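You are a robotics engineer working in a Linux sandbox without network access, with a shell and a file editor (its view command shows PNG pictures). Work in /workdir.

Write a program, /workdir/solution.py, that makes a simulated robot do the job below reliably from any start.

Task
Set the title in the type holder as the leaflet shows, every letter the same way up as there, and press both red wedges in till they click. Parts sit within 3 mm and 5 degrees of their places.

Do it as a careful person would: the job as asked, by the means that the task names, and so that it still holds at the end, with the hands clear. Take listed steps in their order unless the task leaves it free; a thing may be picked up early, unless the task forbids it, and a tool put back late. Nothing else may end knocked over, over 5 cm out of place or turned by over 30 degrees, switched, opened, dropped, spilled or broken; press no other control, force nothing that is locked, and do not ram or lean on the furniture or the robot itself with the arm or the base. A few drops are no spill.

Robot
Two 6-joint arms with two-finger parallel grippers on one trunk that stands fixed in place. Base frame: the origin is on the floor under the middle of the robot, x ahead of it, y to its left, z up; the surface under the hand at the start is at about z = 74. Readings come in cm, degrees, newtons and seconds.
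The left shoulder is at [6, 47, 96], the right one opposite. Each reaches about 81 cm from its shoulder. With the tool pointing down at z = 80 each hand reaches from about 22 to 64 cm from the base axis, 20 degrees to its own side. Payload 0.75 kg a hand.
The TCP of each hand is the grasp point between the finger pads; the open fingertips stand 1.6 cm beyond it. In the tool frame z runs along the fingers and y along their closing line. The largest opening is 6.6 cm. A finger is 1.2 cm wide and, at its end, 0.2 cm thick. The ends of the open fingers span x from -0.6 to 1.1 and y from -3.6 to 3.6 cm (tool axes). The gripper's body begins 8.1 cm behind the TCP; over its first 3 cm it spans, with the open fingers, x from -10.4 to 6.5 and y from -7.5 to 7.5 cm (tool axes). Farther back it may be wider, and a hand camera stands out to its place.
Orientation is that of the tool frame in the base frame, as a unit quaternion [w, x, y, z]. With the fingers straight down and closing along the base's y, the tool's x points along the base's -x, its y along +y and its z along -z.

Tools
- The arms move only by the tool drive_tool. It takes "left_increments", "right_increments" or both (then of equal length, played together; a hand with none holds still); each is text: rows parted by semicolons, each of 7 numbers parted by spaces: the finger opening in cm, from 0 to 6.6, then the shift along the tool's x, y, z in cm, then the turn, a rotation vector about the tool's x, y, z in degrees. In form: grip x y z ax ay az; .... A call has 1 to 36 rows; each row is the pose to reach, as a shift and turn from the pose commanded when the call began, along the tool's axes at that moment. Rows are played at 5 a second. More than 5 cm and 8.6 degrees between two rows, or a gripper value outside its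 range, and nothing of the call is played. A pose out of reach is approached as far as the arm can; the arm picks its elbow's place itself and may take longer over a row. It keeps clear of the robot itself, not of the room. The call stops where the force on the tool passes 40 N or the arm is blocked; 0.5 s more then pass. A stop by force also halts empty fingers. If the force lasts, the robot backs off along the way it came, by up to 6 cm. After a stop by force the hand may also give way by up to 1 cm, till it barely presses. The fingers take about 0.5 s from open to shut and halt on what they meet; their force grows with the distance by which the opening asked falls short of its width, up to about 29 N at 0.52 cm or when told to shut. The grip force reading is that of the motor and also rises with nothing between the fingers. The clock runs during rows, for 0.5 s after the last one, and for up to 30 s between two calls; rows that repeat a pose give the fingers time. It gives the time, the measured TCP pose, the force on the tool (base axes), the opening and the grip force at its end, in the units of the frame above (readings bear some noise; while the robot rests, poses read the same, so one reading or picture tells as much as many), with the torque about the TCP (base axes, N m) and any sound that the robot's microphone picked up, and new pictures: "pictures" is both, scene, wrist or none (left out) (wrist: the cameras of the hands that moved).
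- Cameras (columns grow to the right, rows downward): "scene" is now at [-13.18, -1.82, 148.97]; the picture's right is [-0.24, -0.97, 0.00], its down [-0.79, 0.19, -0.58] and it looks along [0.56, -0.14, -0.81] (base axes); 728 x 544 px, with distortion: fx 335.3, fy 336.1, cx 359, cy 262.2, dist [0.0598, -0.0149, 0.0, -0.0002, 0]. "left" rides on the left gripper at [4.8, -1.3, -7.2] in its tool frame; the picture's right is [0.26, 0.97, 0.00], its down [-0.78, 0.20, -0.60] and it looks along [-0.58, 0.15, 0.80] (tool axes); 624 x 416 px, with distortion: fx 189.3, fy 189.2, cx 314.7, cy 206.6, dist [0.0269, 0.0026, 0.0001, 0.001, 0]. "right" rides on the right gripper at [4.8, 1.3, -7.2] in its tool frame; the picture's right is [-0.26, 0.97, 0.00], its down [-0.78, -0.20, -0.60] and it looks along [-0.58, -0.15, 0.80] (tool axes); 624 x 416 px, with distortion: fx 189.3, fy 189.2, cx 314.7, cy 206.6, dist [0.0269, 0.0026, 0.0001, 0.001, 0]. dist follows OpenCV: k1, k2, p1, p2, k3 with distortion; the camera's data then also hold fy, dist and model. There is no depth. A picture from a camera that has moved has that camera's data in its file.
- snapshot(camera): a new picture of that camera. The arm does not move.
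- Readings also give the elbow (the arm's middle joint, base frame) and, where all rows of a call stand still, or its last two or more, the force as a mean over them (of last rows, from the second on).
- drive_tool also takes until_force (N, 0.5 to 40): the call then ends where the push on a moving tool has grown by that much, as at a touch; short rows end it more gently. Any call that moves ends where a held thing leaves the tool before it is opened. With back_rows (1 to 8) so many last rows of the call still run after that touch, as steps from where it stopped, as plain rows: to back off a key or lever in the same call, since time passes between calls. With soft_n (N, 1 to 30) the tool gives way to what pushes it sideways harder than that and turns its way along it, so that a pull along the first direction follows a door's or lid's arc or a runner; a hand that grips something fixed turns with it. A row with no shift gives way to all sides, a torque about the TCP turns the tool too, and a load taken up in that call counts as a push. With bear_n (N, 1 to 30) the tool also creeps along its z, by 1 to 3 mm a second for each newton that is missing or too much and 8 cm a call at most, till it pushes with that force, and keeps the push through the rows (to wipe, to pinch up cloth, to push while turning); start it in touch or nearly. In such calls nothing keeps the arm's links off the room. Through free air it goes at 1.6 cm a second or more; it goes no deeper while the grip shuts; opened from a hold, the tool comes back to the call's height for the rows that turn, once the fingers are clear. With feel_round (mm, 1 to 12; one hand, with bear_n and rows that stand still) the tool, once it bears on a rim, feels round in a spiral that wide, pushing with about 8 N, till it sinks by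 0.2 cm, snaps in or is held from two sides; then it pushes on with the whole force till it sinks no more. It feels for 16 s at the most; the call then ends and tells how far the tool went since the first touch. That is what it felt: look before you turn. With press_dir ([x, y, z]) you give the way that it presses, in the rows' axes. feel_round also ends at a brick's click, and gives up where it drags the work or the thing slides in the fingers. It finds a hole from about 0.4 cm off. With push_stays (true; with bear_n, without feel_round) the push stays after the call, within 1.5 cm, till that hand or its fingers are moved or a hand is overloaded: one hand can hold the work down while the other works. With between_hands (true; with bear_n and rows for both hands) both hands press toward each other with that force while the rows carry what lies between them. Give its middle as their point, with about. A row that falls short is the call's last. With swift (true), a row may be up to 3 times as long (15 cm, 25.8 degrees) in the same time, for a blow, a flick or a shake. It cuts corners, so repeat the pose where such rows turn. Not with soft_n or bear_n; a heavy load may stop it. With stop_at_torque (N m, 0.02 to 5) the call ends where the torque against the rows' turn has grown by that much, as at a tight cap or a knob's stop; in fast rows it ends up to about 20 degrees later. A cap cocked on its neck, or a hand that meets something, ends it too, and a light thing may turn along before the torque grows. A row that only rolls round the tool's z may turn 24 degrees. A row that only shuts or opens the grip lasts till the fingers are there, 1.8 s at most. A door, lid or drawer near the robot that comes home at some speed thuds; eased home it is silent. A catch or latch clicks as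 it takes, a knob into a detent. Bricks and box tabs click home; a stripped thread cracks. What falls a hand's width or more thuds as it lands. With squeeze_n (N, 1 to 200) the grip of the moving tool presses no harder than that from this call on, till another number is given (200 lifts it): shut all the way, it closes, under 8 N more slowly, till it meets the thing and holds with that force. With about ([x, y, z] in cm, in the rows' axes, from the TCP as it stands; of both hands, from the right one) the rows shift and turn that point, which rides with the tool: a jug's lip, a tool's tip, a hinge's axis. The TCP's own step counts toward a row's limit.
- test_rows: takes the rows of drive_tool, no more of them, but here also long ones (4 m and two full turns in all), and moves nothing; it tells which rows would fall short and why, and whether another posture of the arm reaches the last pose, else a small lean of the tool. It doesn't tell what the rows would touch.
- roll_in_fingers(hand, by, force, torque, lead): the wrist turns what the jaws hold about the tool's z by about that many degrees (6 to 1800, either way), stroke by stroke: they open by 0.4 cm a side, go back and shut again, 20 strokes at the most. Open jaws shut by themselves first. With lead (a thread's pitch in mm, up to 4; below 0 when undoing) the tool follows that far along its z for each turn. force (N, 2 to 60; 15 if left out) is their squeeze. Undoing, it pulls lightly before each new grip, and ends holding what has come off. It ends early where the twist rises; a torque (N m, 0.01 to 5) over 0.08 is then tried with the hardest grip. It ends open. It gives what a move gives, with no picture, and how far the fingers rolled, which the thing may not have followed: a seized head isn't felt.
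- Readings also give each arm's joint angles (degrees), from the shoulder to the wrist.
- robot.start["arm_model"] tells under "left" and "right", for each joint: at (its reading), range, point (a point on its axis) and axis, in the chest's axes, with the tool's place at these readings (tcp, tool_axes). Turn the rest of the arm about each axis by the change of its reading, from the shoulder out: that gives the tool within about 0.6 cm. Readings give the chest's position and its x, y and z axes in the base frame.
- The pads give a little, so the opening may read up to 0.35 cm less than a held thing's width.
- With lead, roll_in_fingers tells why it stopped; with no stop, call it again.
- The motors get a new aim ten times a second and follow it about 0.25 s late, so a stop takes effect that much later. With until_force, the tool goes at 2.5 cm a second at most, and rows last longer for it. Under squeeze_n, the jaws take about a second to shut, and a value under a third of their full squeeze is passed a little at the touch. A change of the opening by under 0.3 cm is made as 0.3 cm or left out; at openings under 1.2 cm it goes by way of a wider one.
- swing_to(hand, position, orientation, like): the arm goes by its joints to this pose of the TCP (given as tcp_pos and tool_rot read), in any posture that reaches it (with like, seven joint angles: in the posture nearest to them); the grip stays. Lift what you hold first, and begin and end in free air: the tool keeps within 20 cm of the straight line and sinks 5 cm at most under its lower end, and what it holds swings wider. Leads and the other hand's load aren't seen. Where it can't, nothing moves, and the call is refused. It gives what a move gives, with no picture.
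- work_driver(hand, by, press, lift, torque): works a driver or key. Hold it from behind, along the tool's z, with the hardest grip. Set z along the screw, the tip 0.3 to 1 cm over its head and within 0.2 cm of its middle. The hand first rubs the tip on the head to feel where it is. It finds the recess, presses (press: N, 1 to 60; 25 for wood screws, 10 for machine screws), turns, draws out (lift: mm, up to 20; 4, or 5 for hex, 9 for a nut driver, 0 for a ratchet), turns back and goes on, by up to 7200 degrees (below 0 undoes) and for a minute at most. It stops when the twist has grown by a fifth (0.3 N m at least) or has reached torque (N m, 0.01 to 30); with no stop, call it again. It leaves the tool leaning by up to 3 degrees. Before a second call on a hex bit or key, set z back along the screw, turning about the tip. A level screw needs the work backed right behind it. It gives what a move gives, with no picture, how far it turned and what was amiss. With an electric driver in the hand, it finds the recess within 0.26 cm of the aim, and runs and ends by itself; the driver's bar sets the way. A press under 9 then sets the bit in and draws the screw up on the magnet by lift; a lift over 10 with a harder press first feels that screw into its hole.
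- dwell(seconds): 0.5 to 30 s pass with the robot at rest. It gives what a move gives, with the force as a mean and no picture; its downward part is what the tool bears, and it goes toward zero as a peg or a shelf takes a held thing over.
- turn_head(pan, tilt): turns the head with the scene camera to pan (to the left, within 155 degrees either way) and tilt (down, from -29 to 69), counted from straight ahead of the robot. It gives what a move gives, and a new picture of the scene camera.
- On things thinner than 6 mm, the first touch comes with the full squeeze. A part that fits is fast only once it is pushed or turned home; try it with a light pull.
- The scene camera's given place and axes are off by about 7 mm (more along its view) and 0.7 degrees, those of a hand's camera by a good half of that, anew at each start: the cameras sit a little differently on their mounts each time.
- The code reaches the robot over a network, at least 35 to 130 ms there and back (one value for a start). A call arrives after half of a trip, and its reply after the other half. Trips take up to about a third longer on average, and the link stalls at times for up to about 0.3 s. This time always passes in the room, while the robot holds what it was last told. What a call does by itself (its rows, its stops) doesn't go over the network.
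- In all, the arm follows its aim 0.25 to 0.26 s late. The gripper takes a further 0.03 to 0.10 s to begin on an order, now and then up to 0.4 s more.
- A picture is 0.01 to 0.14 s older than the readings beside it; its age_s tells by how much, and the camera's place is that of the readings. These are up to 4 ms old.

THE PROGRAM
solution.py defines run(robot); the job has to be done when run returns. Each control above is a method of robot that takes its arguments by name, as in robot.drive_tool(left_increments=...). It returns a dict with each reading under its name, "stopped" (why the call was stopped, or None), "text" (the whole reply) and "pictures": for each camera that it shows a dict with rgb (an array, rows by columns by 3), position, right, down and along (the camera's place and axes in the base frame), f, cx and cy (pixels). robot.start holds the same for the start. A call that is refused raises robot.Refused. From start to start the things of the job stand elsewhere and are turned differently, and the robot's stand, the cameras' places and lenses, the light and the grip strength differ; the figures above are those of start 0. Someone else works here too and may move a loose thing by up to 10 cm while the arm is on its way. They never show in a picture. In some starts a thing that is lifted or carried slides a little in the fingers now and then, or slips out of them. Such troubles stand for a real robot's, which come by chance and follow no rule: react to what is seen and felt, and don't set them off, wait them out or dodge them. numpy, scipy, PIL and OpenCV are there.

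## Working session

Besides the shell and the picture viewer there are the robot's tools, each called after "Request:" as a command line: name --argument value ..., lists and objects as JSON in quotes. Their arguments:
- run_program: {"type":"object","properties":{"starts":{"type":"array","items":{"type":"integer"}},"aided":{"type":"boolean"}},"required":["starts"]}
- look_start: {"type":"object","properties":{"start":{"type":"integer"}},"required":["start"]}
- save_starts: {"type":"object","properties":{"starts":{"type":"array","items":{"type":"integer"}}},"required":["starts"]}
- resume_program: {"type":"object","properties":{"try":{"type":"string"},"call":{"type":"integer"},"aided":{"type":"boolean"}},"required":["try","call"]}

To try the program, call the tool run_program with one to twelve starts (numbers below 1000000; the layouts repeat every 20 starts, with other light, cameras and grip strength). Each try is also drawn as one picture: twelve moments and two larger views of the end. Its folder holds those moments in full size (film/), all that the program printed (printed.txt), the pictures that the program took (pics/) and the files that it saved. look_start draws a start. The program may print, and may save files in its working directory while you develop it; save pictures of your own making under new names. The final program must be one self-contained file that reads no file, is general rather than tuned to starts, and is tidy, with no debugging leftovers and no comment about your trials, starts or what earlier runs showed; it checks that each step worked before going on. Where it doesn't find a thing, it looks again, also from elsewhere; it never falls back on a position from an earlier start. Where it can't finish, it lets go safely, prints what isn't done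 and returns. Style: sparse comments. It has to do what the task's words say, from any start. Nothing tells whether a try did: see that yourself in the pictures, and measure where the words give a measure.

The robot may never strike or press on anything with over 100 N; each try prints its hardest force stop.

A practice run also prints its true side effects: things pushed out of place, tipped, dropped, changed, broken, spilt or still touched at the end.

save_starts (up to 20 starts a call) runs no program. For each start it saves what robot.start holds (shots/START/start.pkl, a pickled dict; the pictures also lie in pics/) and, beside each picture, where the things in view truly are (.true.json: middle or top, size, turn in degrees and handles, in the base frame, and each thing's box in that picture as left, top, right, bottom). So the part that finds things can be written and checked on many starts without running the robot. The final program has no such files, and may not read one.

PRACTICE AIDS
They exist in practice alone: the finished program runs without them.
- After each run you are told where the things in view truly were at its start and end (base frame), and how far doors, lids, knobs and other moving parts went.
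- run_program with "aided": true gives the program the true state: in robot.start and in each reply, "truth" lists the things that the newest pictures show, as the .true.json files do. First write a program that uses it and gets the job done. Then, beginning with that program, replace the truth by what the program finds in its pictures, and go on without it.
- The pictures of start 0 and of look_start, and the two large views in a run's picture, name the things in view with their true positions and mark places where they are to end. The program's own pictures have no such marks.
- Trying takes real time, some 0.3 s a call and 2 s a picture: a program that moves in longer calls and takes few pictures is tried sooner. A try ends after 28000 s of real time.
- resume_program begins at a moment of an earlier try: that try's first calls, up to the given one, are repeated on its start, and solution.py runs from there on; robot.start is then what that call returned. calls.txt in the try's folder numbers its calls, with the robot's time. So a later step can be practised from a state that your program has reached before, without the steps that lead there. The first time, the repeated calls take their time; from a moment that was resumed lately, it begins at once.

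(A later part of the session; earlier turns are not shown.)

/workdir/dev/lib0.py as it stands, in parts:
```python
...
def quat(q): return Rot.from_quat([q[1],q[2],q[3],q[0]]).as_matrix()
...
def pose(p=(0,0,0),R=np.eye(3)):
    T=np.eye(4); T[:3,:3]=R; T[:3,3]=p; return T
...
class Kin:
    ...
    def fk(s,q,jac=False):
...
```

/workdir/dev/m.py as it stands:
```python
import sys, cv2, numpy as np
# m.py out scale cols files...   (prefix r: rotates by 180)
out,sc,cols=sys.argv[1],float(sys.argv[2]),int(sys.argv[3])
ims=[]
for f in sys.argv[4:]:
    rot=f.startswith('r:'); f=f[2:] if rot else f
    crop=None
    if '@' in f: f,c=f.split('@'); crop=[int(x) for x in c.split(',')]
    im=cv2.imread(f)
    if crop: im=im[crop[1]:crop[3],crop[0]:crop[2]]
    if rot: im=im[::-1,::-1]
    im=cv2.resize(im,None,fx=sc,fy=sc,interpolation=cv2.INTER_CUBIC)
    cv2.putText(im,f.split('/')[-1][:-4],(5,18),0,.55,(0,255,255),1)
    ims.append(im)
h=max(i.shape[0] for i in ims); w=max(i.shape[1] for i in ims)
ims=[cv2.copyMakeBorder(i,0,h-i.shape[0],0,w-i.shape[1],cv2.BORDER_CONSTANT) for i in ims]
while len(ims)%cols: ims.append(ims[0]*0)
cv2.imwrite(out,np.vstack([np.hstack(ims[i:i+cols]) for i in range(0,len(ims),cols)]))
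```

Request:
run_program --starts '[0,5]' --aided true

```text
start 0: the program ran to its end; ended at 175 s after 96 calls; force stops 0; side effects: none; picture: runs/003_start0/film.png
truly, at the start (base frame, cm): brass letter middle [35.1, -27.0, 76.0], turned -79.0 degrees; brass letter middle [47.5, 19.2, 76.0], turned -101.0 degrees; brass letter middle [44.5, -19.1, 76.0], turned 9.0 degrees; brass letter middle [51.2, 12.0, 76.0], turned -110.0 degrees; brass letter middle [40.8, 14.7, 76.0], turned -105.0 degrees; brass letter middle [39.2, -20.1, 76.0], turned -76.0 degrees; type spacer middle [46.0, 13.4, 75.7], turned 169.0 degrees; brass letter middle [34.0, -21.1, 76.0], turned -77.0 degrees; brass letter middle [52.7, 17.8, 76.0], turned -105.0 degrees; brass letter middle [45.6, -25.0, 76.0], turned -74.0 degrees; brass letter middle [40.3, -26.0, 76.0], turned 13.0 degrees; type spacer middle [42.3, 20.5, 75.7], turned -105.0 degrees; locking wedge middle [57.8, 16.5, 76.4], turned -109.0 degrees; locking wedge middle [50.9, -24.0, 76.4], turned -79.0 degrees; type galley middle [42.4, -22.5, 74.4], turned -79.0 degrees; type galley middle [49.3, 15.6, 74.4], turned -105.0 degrees
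truly, at the end (base frame, cm): brass letter middle [35.1, -27.0, 76.0], turned -79.0 degrees; brass letter middle [47.5, 19.2, 76.0], turned -101.0 degrees; brass letter middle [44.5, -19.1, 76.0], turned 9.0 degrees; brass letter middle [51.2, 12.0, 76.0], turned -110.0 degrees; brass letter middle [40.8, 14.7, 76.0], turned -105.0 degrees; brass letter middle [39.2, -20.1, 76.0], turned -76.0 degrees; type spacer middle [46.0, 13.4, 75.7], turned 169.0 degrees; brass letter middle [34.0, -21.1, 76.0], turned -77.0 degrees; brass letter middle [45.6, -25.0, 76.0], turned -74.0 degrees; brass letter middle [40.3, -26.0, 76.0], turned 13.0 degrees; locking wedge middle [57.8, 16.5, 76.4], turned -109.0 degrees; locking wedge middle [50.9, -24.0, 76.4], turned -79.0 degrees; type galley middle [49.3, 15.6, 74.4], turned -105.0 degrees; type galley middle [42.4, -22.5, 74.4], turned -79.0 degrees; guide block middle [53.0, -40.2, 78.3], turned 0.0 degrees; leaflet middle [76.1, 0.6, 87.3], turned -93.0 degrees
.1, -2.5] g 4.0  
small l t 137.1 cmd [47.23  1.47 81.09] err [-0.22  0.77 -1.52] dq [-0.4  1.   0.8 -0.3  0.  -0.2] F [-5.1, 5.1, 1.5] g 4.0  
small l t 138.1 cmd [47.35  1.98 81.86] err [-0.41  0.27 -2.29] dq [ 0.1  2.2 -0.1 -0.4 -0.1  0.1] F [3.1, -3.3, -1.7] g 4.0  
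small l t 139.0 cmd [47.03  1.96 82.17] err [-0.33  0.49 -2.43] dq [-0.1  2.3 -0.1 -0.4  0.1 -0. ] F [4.9, -3.5, -2.0] g 4.0  
small l t 140.0 cmd [47.01  2.   81.86] err [-0.36  0.52 -2.27] dq [-0.1  2.1 -0.1 -0.6  0.2  0.3] F [5.8, -4.3, -1.3] g 4.0  
small l t 141.0 cmd [47.09  1.79 82.13] err [-0.54  0.81 -2.56] dq [-0.2  2.   0.9 -0.2 -0.  -0.2] F [-0.9, 0.9, -1.0] g 4.0  
small l t 142.0 cmd [47.3   1.7  81.51] err [-0.48  0.64 -1.52] dq [-0.1  0.8  1.  -0.4  0.1  0.1] F [-4.1, 4.6, 1.4] g 4.0  
small l t 143.0 cmd [47.12  2.51 81.8 ] err [-0.63  0.42 -2.49] dq [ 0.2  2.2  0.2 -0.4  0.   0.3] F [4.7, -4.6, -2.0] g 4.0  
small l t 144.0 cmd [46.75  2.12 81.83] err [-0.26  0.72 -2.44] dq [-0.3  2.2  0.2 -0.3  0.  -0.2] F [5.5, -4.7, -2.2] g 4.0  
small l t 145.0 cmd [46.9   1.93 82.11] err [-0.54  0.89 -2.59] dq [-0.2  1.8  1.  -0.2 -0.1 -0.1] F [-0.8, 1.4, -1.6] g 4.0  
small l t 146.0 cmd [46.92  2.06 81.96] err [-0.55  0.73 -2.41] dq [-0.1  1.9  0.7 -0.4  0.1  0.3] F [0.2, 0.1, -2.1] g 4.0  
small l t 147.0 cmd [46.83  1.94 81.81] err [-0.44  0.74 -2.23] dq [-0.2  1.7  0.6 -0.4  0.   0.2] F [1.1, -1.6, -2.2] g 4.0  
small l t 148.0 cmd [47.    1.78 81.78] err [-0.49  0.78 -1.95] dq [-0.2  1.2  1.3 -0.2 -0.2 -0.1] F [-3.5, 3.5, -0.7] g 4.0  
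small l t 149.0 cmd [47.29  1.99 81.99] err [-0.78  0.5  -1.95] dq [ 0.2  1.2  1.3 -0.3 -0.3  0. ] F [-3.8, 2.6, -1.0] g 4.0  
dwell l t 154.6 cmd [47.29  1.99 81.99] err [-0.67  0.44 -1.82] dq [ 0.2  1.2  1.1 -0.3 -0.3  0. ] F [-2.3, 2.4, -0.2] g 4.0  
 l t 156.8 cmd [46.  8. 90.] err [-0.38  0.07 -1.89] dq [ 0.2  1.8  0.2 -0.4 -0.1  0.4] F [4.6, -4.0, -0.7] g 4.0  
 l t 160.3 cmd [32. 28. 95.] err [ 0.06  0.07 -0.68] dq [-0.1  1.3 -0.1  0.1  0.   0.2] F [3.2, -2.2, -0.8] g 4.0  
 r t 163.9 cmd [33. -5. 88.] err [-0.25 -0.59 -0.8 ] dq [-0.2  0.4  0.9  0.2  0.2  0.3] F [-2.1, -2.6, -0.1] g 2.51  
side l t 169.5 cmd [33. 12. 90.] err [-0.62  0.33 -0.76] dq [ 0.3  0.2  1.  -0.4 -0.1  0.5] F [-3.3, 1.5, 0.1] g 6.59  
 r t 173.5 cmd [33. -5. 88.] err [-0.19 -0.41 -0.85] dq [-0.2  0.7  0.4  0.2  0.3 -0.3] F [-2.8, -3.5, 0.0] g 2.51  
side l t 174.7 cmd [33. 12. 90.] err [-0.5   0.29 -0.67] dq [ 0.3  0.3  0.8 -0.3 -0.1  0.5] F [-0.5, 0.9, 0.5] g 6.59

start 5: the program ran to its end; ended at 178 s after 96 calls; force stops 0; side effects: none; picture: runs/003_start5/film.png
truly, at the start (base frame, cm): brass letter middle [37.4, -21.5, 76.0], turned -112.0 degrees; brass letter middle [43.1, 17.7, 76.0], turned -81.0 degrees; brass letter middle [49.6, -20.0, 76.0], turned -24.0 degrees; brass letter middle [49.0, 12.2, 76.0], turned -90.0 degrees; brass letter middle [38.3, 11.3, 76.0], turned -85.0 degrees; brass letter middle [44.6, -18.0, 76.0], turned -109.0 degrees; type spacer middle [43.6, 11.8, 75.7], turned -171.0 degrees; brass letter middle [39.7, -15.9, 76.0], turned -110.0 degrees; brass letter middle [48.5, 18.2, 76.0], turned -85.0 degrees; brass letter middle [47.3, -25.6, 76.0], turned -107.0 degrees; brass letter middle [42.3, -23.5, 76.0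], turned -20.0 degrees; type spacer middle [37.8, 17.3, 75.7], turned -85.0 degrees; locking wedge middle [53.7, 18.7, 76.4], turned -89.0 degrees; locking wedge middle [52.2, -27.6, 76.4], turned -112.0 degrees; type galley middle [45.9, -21.8, 74.4], turned -112.0 degrees; type galley middle [46.0, 15.0, 74.4], turned -85.0 degrees
truly, at the end (base frame, cm): brass letter middle [37.4, -21.5, 76.0], turned -112.0 degrees; brass letter middle [49.6, -20.0, 76.0], turned -24.0 degrees; brass letter middle [49.0, 12.2, 76.0], turned -90.0 degrees; brass letter middle [38.3, 11.3, 76.0], turned -85.0 degrees; brass letter middle [44.6, -18.0, 76.0], turned -109.0 degrees; type spacer middle [43.6, 11.8, 75.7], turned -171.0 degrees; brass letter middle [39.7, -15.9, 76.0], turned -110.0 degrees; brass letter middle [48.5, 18.2, 76.0], turned -85.0 degrees; brass letter middle [47.3, -25.6, 76.0], turned -107.0 degrees; brass letter middle [42.3, -23.5, 76.0], turned -20.0 degrees; type spacer middle [37.8, 17.3, 75.7], turned -85.0 degrees; locking wedge middle [53.7, 18.7, 76.4], turned -89.0 degrees; locking wedge middle [52.2, -27.6, 76.4], turned -112.0 degrees; type galley middle [46.0, 15.0, 74.4], turned -85.0 degrees; type galley middle [45.9, -21.8, 74.4], turned -112.0 degrees; guide block middle [53.0, -40.2, 78.3], turned 0.0 degrees
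, -4.0, -2.2] g 4.0  
small l t 139.4 cmd [47.23  1.47 81.09] err [-0.21  0.75 -1.26] dq [-0.4  0.7  0.7 -0.3  0.3  0.2] F [-4.4, 4.4, 0.3] g 4.0  
small l t 140.4 cmd [47.35  1.98 81.86] err [-0.44  0.28 -2.02] dq [ 0.1  1.9 -0.2 -0.3  0.2  0.4] F [3.9, -3.3, -1.2] g 4.0  
small l t 141.4 cmd [47.03  1.96 82.17] err [-0.46  0.59 -2.51] dq [-0.1  2.2  0.1 -0.3  0.2  0.2] F [5.7, -4.9, -1.6] g 4.0  
small l t 142.4 cmd [47.01  2.   81.86] err [-0.39  0.55 -2.2 ] dq [-0.1  2.  -0.  -0.5  0.3  0.6] F [3.8, -3.3, -2.2] g 4.0  
small l t 143.5 cmd [47.09  1.79 82.13] err [-0.54  0.78 -2.42] dq [-0.2  1.9  0.8 -0.2  0.1  0.1] F [-1.8, 1.9, -1.8] g 4.0  
small l t 144.5 cmd [47.3   1.7  81.51] err [-0.45  0.63 -1.39] dq [-0.1  0.8  0.9 -0.3  0.3  0.3] F [-4.1, 3.8, 1.2] g 4.0  
small l t 145.5 cmd [47.12  2.51 81.8 ] err [-0.8   0.3  -2.47] dq [ 0.3  2.2  0.2 -0.4  0.1  0.6] F [4.4, -4.9, -1.5] g 4.0  
small l t 146.5 cmd [46.75  2.12 81.83] err [-0.38  0.7  -2.45] dq [-0.3  2.3  0.  -0.2  0.3  0. ] F [4.7, -3.3, -2.0] g 4.0  
small l t 147.5 cmd [46.9   1.93 82.11] err [-0.54  0.89 -2.64] dq [-0.3  2.   0.9 -0.2  0.  -0. ] F [0.5, -0.2, -1.9] g 4.0  
small l t 148.6 cmd [46.92  2.06 81.96] err [-0.55  0.75 -2.46] dq [-0.2  2.   0.6 -0.3  0.3  0.3] F [1.0, -0.5, -2.1] g 4.0  
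small l t 149.6 cmd [46.83  1.94 81.81] err [-0.4   0.81 -2.29] dq [-0.3  1.8  0.6 -0.3  0.3  0.2] F [0.3, -0.5, -0.9] g 4.0  
small l t 150.6 cmd [47.    1.78 81.78] err [-0.29  0.7  -1.74] dq [-0.3  1.3  0.5 -0.2  0.2  0. ] F [-1.8, 1.9, -0.1] g 4.0  
small l t 151.6 cmd [47.29  1.99 81.99] err [-0.61  0.44 -1.8 ] dq [ 0.1  1.3  0.6 -0.2  0.2  0.1] F [-3.6, 3.1, -0.7] g 4.0  
dwell l t 157.2 cmd [47.29  1.99 81.99] err [-0.55  0.42 -1.7 ] dq [ 0.1  1.3  0.4 -0.2  0.2  0.1] F [-2.6, 1.9, 0.9] g 4.0  
 l t 159.4 cmd [46.  8. 90.] err [-0.45  0.11 -2.09] dq [ 0.2  2.   0.3 -0.2 -0.1  0.5] F [4.3, -4.8, -1.1] g 4.0  
 l t 163.1 cmd [32. 28. 95.] err [ 0.    0.07 -0.7 ] dq [-0.2  1.   0.2  0.2 -0.3  0.3] F [3.9, -1.7, 0.9] g 4.0  
 r t 166.7 cmd [33. -5. 88.] err [ 0.11 -0.67 -1.03] dq [-0.5  0.6  1.  -0.1 -0.3  0.3] F [-2.4, -3.8, 0.2] g 2.5  
side l t 172.3 cmd [33. 12. 90.] err [-0.59  0.38 -0.85] dq [ 0.3  0.4  1.  -0.2 -0.3  0.4] F [-3.3, 1.6, 0.9] g 6.61  
 r t 176.3 cmd [33. -5. 88.] err [-0.07 -0.55 -0.9 ] dq [-0.3  0.8  0.4 -0.   0.5 -0.4] F [-1.2, -2.3, 0.2] g 2.5  
side l t 177.5 cmd [33. 12. 90.] err [-0.5   0.31 -0.8 ] dq [ 0.2  0.4  0.9 -0.2 -0.2  0.4] F [-1.5, 1.0, 0.4] g 6.61
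```

```bash
cd /workdir; ls runs
```

```text
002_start0
003_start0
003_start5
```

```bash
cd /workdir; python3 -c "
import pickle,glob
L=pickle.load(open('runs/003_start0/log.pkl','rb'))
print([ (l['tag'],l['side'][0]) for l in L if l['reply'].get('pictures')][:20])
print([f.split('/')[-1][:-4] for f in sorted(glob.glob('runs/003_start0/pics/*.png'))])"; P=runs/003_start0/pics; F=($(ls $P/*_right.png)); G=($(ls $P/*_left.png)); python3 dev/m.py v/a.png 1.0 3 r:${F[2]} r:${F[3]} r:${F[6]} r:${F[8]} r:${F[9]} r:${G[3]} r:${G[8]} r:${G[-1]} r:${G[-2]}
```

```text
[('galley', 'r'), ('galley', 'r'), ('galley', 'r'), ('galley', 'r'), ('galley', 'r'), ('holder', 'r'), ('holder', 'r'), ('holder', 'r'), ('holder', 'r'), ('holder', 'r'), ('holder', 'r'), ('holder', 'r'), ('holder', 'r'), ('holder', 'r'), ('holder', 'r'), ('small', 'r'), ('small', 'r'), ('small', 'r'), ('small', 'r'), ('small', 'r')]
['000_left', '000_right', '000_scene', '006_right', '007_right', '009_right', '010_right', '011_right', '014_right', '016_right', '017_right', '018_right', '019_right', '021_right', '022_right', '023_right', '025_right', '026_right', '031_right', '033_right', '035_right', '038_right', '040_right', '043_right', '045_right', '047_right', '050_right', '052_right', '054_right', '057_right', '063_left', '064_left', '065_left', '067_left', '068_left', '071_left', '073_left', '074_left', '075_left', '076_left', '078_left', '079_left', '080_left', '082_left', '083_left', '087_left', '089_left', '091_left', '094_left', '096_left', '098_left', '100_left', '103_left', '105_left', '107_left', '109_left', '112_left', '118_left', '121_left', '121_scene']
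```

View /workdir/v/a.png

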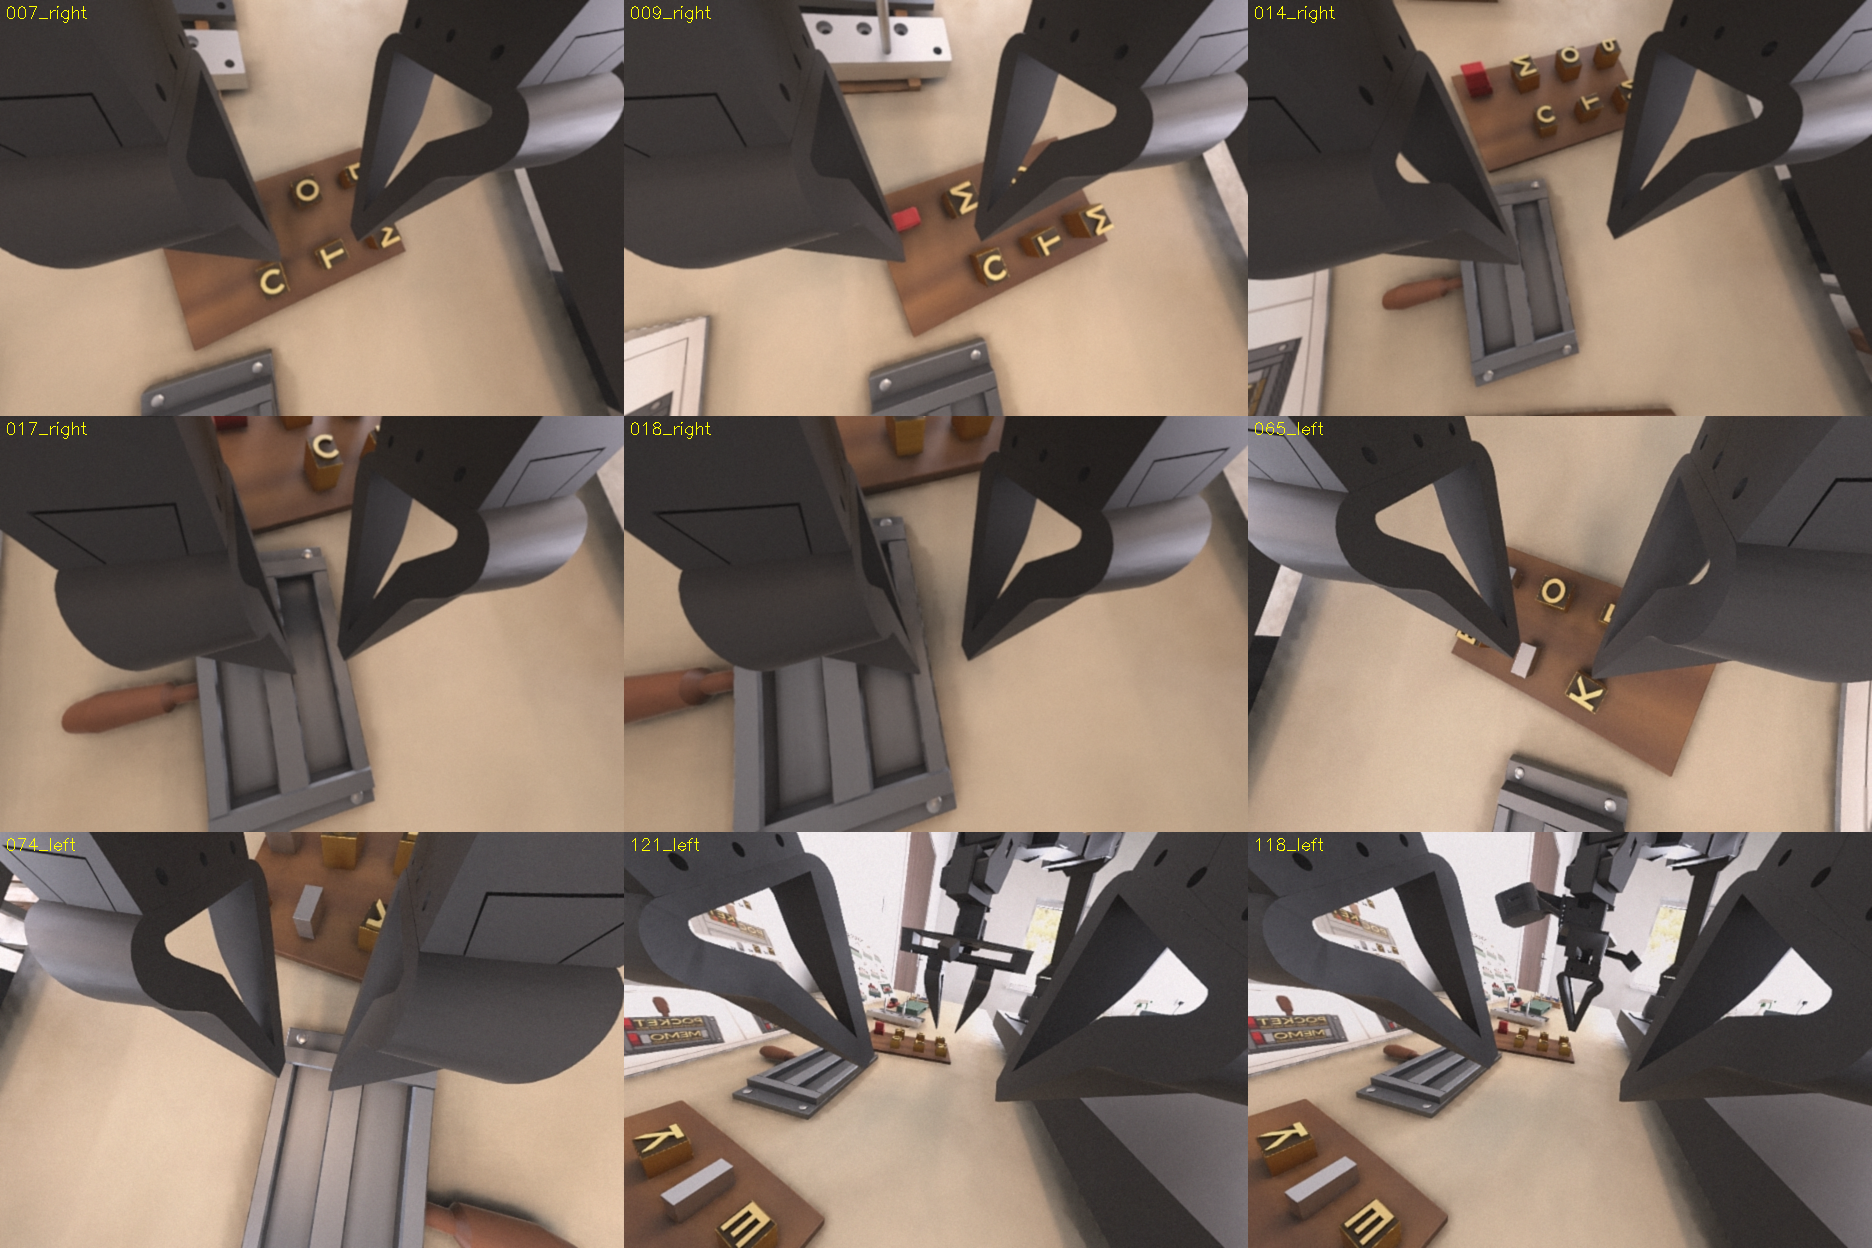

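```bash
cd /workdir; cat > dev/an1.py <<'E'
import sys; sys.path.insert(0,'dev')
from lib0 import *
import matplotlib; matplotlib.use('Agg')
E
python3 -c "import matplotlib" ; python3 -c "import numba"; python3 -c "import torch"; which gcc; pip list 2>/dev/null | head -30; cat > dev/an1.py <<'E'
import sys; sys.path.insert(0,'dev')
from lib0 import *
for st in (0,5):
  L=pickle.load(open(f'runs/003_start{st}/log.pkl','rb')); S=pickle.load(open(f'shots/{st}/start.pkl','rb'))
  for side in ('right','left'):
    k=Kin(S,side); prev=None; rows=[]; fe=[]
    for l in L:
        if l['side']!=side: continue
        r=l['reply']; q=np.array(r[side+'_joint angles'])[J]; M=pose(r[side+'_tcp_pos'],quat(r[side+'_tool_rot']))
        fe.append((k.fk(q)-M)[:3,3])
        if prev is not None:
            rows.append((l['tag'],q,q-prev,q-l['qc'],np.linalg.norm(M[:2,3]-k.pt[1,:2])))
        prev=q
    print(st,side,'fk err',np.mean(fe,0).round(3),np.std(fe,0).round(3))
    for j in range(6):
        R=[r for r in rows if abs(r[2][j])>0.25]
        X=np.array([[1,np.sign(r[2][j]),(r[4]-60)/10,np.sign(r[2][j])*(r[4]-60)/10] for r in R]); y=np.array([r[3][j] for r in R])
        c=np.linalg.lstsq(X,y,rcond=None)[0]; print('  j',j,len(R),c.round(2),'res',np.std(y-X@c).round(2))
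    if st==0 and side=='right':
        for r in rows[:34]: print(r[0],r[2].round(1),r[3].round(2),round(r[4]))
E
python3 dev/an1.py
```

```text
0 right fk err [ 0.009 -0.009  0.005] [0.027 0.027 0.032]
  j 0 23 [-0.09 -0.18 -0.13  0.12] res 0.17
  j 1 27 [ 1.48 -0.73  0.29 -0.08] res 0.35
  j 2 36 [ 0.54 -0.35  0.08 -0.07] res 0.4
  j 3 30 [-0.16 -0.17 -0.04 -0.07] res 0.19
  j 4 36 [ 0.17 -0.1   0.15 -0.1 ] res 0.18
  j 5 33 [ 0.01 -0.23 -0.09  0.08] res 0.25
swing [ 0.   0.   0.7 -0.3 -0.1  0.5] [-0.05  0.54  0.15 -0.05  0.01 -0.28] 32
galley [-13.   18.8 -14.3  27.6 -10.9  17.6] [ 0.84  0.28  1.2  -0.12 -0.38 -0.05] 44
galley [ -1.4   4.3  10.   13.6 -12.1 -15.6] [ 0.43  0.3   0.14 -0.05 -0.14  0.42] 43
galley [ -4.   12.6 -19.3  -4.3   7.9   2.6] [ 0.03  0.52  0.55 -0.04  0.26 -0.17] 50
galley [  0.8   3.3  -3.9  -5.   14.  -21.7] [-0.34  0.58  0.43 -0.41  0.02  0.59] 46
galley [ 15.2 -11.4   5.7 -40.1 -10.2 -15.3] [-0.22  1.94 -0.17  0.09  0.36  0.34] 46
 [  1.9  10.1 -14.4  39.   -4.5  60.6] [-0.36  0.73 -0.08 -0.19  0.16 -0.6 ] 56
holder [ 1.   3.5 -5.6 -1.3  2.   3.4] [-0.24  0.75  0.63 -0.21  0.14  0.13] 57
holder [ 2.8  5.6 -0.4  7.9 -7.1 -4.6] [-0.33  0.62  0.71 -0.17  0.6   0.36] 59
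holder [-2.8  4.8 -5.1 -5.7  3.   0.7] [ 0.19  0.64  0.58 -0.14  0.19 -0.05] 59
holder [ 3.5 -0.3  4.1  0.4 -4.2  1.6] [-0.03  2.02  0.27 -0.21  0.06 -0.27] 59
holder [ 1.8 -2.7  4.2  7.3 -3.7 -3.8] [-0.13  2.04  0.33 -0.17  0.06  0.13] 59
holder [  0.   -4.8   2.6 -25.3  10.3  17.8] [-0.28  2.34 -0.51  0.02  0.15 -0.29] 53
holder [ -1.7  -6.7  16.7  17.7 -30.7   8.8] [ 0.18  1.94 -0.17 -0.89  0.4   0.4 ] 55
holder [ -1.4  14.  -28.7   6.3  43.6 -49.8] [-0.19  0.63  0.76 -0.5  -0.09  0.6 ] 56
holder [ 14.   -8.3   8.8 -46.9  -4.9 -25.8] [-0.32  1.73  0.64  0.32 -0.26  0.15] 52
holder [  0.8   1.8   0.2  -2.5 -15.3 -25.9] [-0.32  0.55  0.31 -0.03  0.05  0.81] 57
 [-15.6   4.5  -2.8  43.2   2.9  77.4] [ 0.28  2.24 -0.24 -0.51  0.35  0.22] 58
small [ 0.  -0.1 -0.8 -0.3  0.7  0.8] [-0.01  1.44  0.74 -0.22  0.27 -0.05] 58
small [ 0.4 -0.7  2.   0.3 -1.3  0.1] [-0.33  2.22  0.02 -0.36  0.37  0.21] 58
small [0.  0.  0.  0.  0.3 0. ] [ 0.15  1.72  0.87 -0.3   0.13  0.44] 58
small [-0.5 -0.1 -0.9  0.   0.7 -0.4] [ 0.28  1.37  0.7  -0.21  0.14  0.34] 58
small [ 0.   0.1  1.9  0.9 -1.6 -1.2] [-0.04  1.91  0.42 -0.1   0.16  0.09] 57
small [-0.2 -0.1 -1.8 -0.4  1.2  0. ] [ 0.2   0.6   1.23  0.1  -0.03 -0.49] 58
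small [ 0.  -0.1  1.7  0.2 -0.8  0. ] [-0.21  2.1   0.18 -0.17  0.33 -0.07] 57
small [ 0.5 -0.1 -2.3 -1.   1.3  1.9] [-0.31  1.06  1.01  0.02  0.06 -0.35] 58
small [ 0.  -2.6  7.7  2.5 -3.8 -3.6] [ 0.36  1.98  0.33 -0.13  0.02  0.36] 56
small [ 0.   1.5 -5.4 -1.5  2.6  1.8] [ 0.19  0.39  1.45  0.23 -0.17 -0.63] 58
small [-1.8  1.7 -2.6 -0.2  1.7 -0.4] [ 0.1   0.34  1.5   0.1  -0.04  0.05] 58
small [ 0.4  0.4 -2.3 -0.9  1.   1.5] [-0.44  0.17  1.65  0.24 -0.18 -0.7 ] 59
small [ 0.2 -0.6  4.3  1.  -2.4 -1.2] [-0.5   2.1   0.24 -0.18  0.24  0.08] 57
small [ 0.  -0.1  0.2  0.1 -0.1  0. ] [-0.49  1.55  0.95 -0.05  0.08  0.04] 57
small [ 0.   0.  -0.1  0.   0.1  0. ] [-0.57  1.65  0.9   0.04  0.09 -0.14] 57
small [ 0.2  0.  -0.3 -0.1  0.   0. ] [-0.52  1.3   1.11  0.05  0.02 -0.41] 58
0 left fk err [-0.007  0.001 -0.003] [0.025 0.024 0.038]
  j 0 20 [ 0.02 -0.11 -0.1   0.02] res 0.17
  j 1 28 [ 1.49 -0.77  0.2  -0.14] res 0.43
  j 2 38 [ 0.59 -0.58  0.08 -0.16] res 0.32
  j 3 28 [-0.25 -0.14 -0.13 -0.04] res 0.21
  j 4 38 [-0.04 -0.12  0.02 -0.08] res 0.21
  j 5 28 [ 0.12 -0.25  0.16  0.1 ] res 0.18
5 right fk err [ 0.001 -0.007  0.003] [0.026 0.027 0.032]
  j 0 23 [-0.07 -0.18  0.03  0.12] res 0.15
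  j 1 25 [ 1.52 -0.77  0.3  -0.1 ] res 0.27
  j 2 37 [ 0.37 -0.43 -0.04 -0.02] res 0.24
  j 3 27 [-0.21 -0.15 -0.1  -0.02] res 0.24
  j 4 38 [ 0.18 -0.1   0.04 -0.02] res 0.14
  j 5 32 [ 0.01 -0.31  0.07  0.1 ] res 0.25
5 left fk err [ 0.013 -0.001  0.012] [0.027 0.027 0.031]
  j 0 22 [-0.02 -0.22 -0.05 -0.15] res 0.16
  j 1 28 [ 1.54 -0.68  0.33 -0.07] res 0.41
  j 2 38 [ 0.49 -0.31 -0.05 -0.01] res 0.29
  j 3 27 [-0.21 -0.17 -0.09 -0.03] res 0.11
  j 4 38 [ 0.12 -0.08  0.13  0.02] res 0.16
  j 5 28 [ 0.14 -0.31  0.07  0.03] res 0.21Traceback (most recent call last):
  File "<string>", line 1, in <module>
    import matplotlib
ModuleNotFoundError: No module named 'matplotlib'
Traceback (most recent call last):
  File "<string>", line 1, in <module>
    import numba
ModuleNotFoundError: No module named 'numba'
Traceback (most recent call last):
  File "<string>", line 1, in <module>
    import torch
ModuleNotFoundError: No module named 'torch'
which: no gcc in (/usr/local/sbin:/usr/local/bin:/usr/sbin:/usr/bin:/sbin:/bin)
```

```bash
cd /workdir; P=runs/003_start0/pics; python3 dev/m.py v/a.png 4 2 r:$P/018_right.png@290,0,530,200 r:$P/074_left.png@170,0,410,230 r:$P/121_left.png@365,115,525,200 r:runs/002_start0/pics/018_right.png@30,0,270,200
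```

```text
(no output)
```

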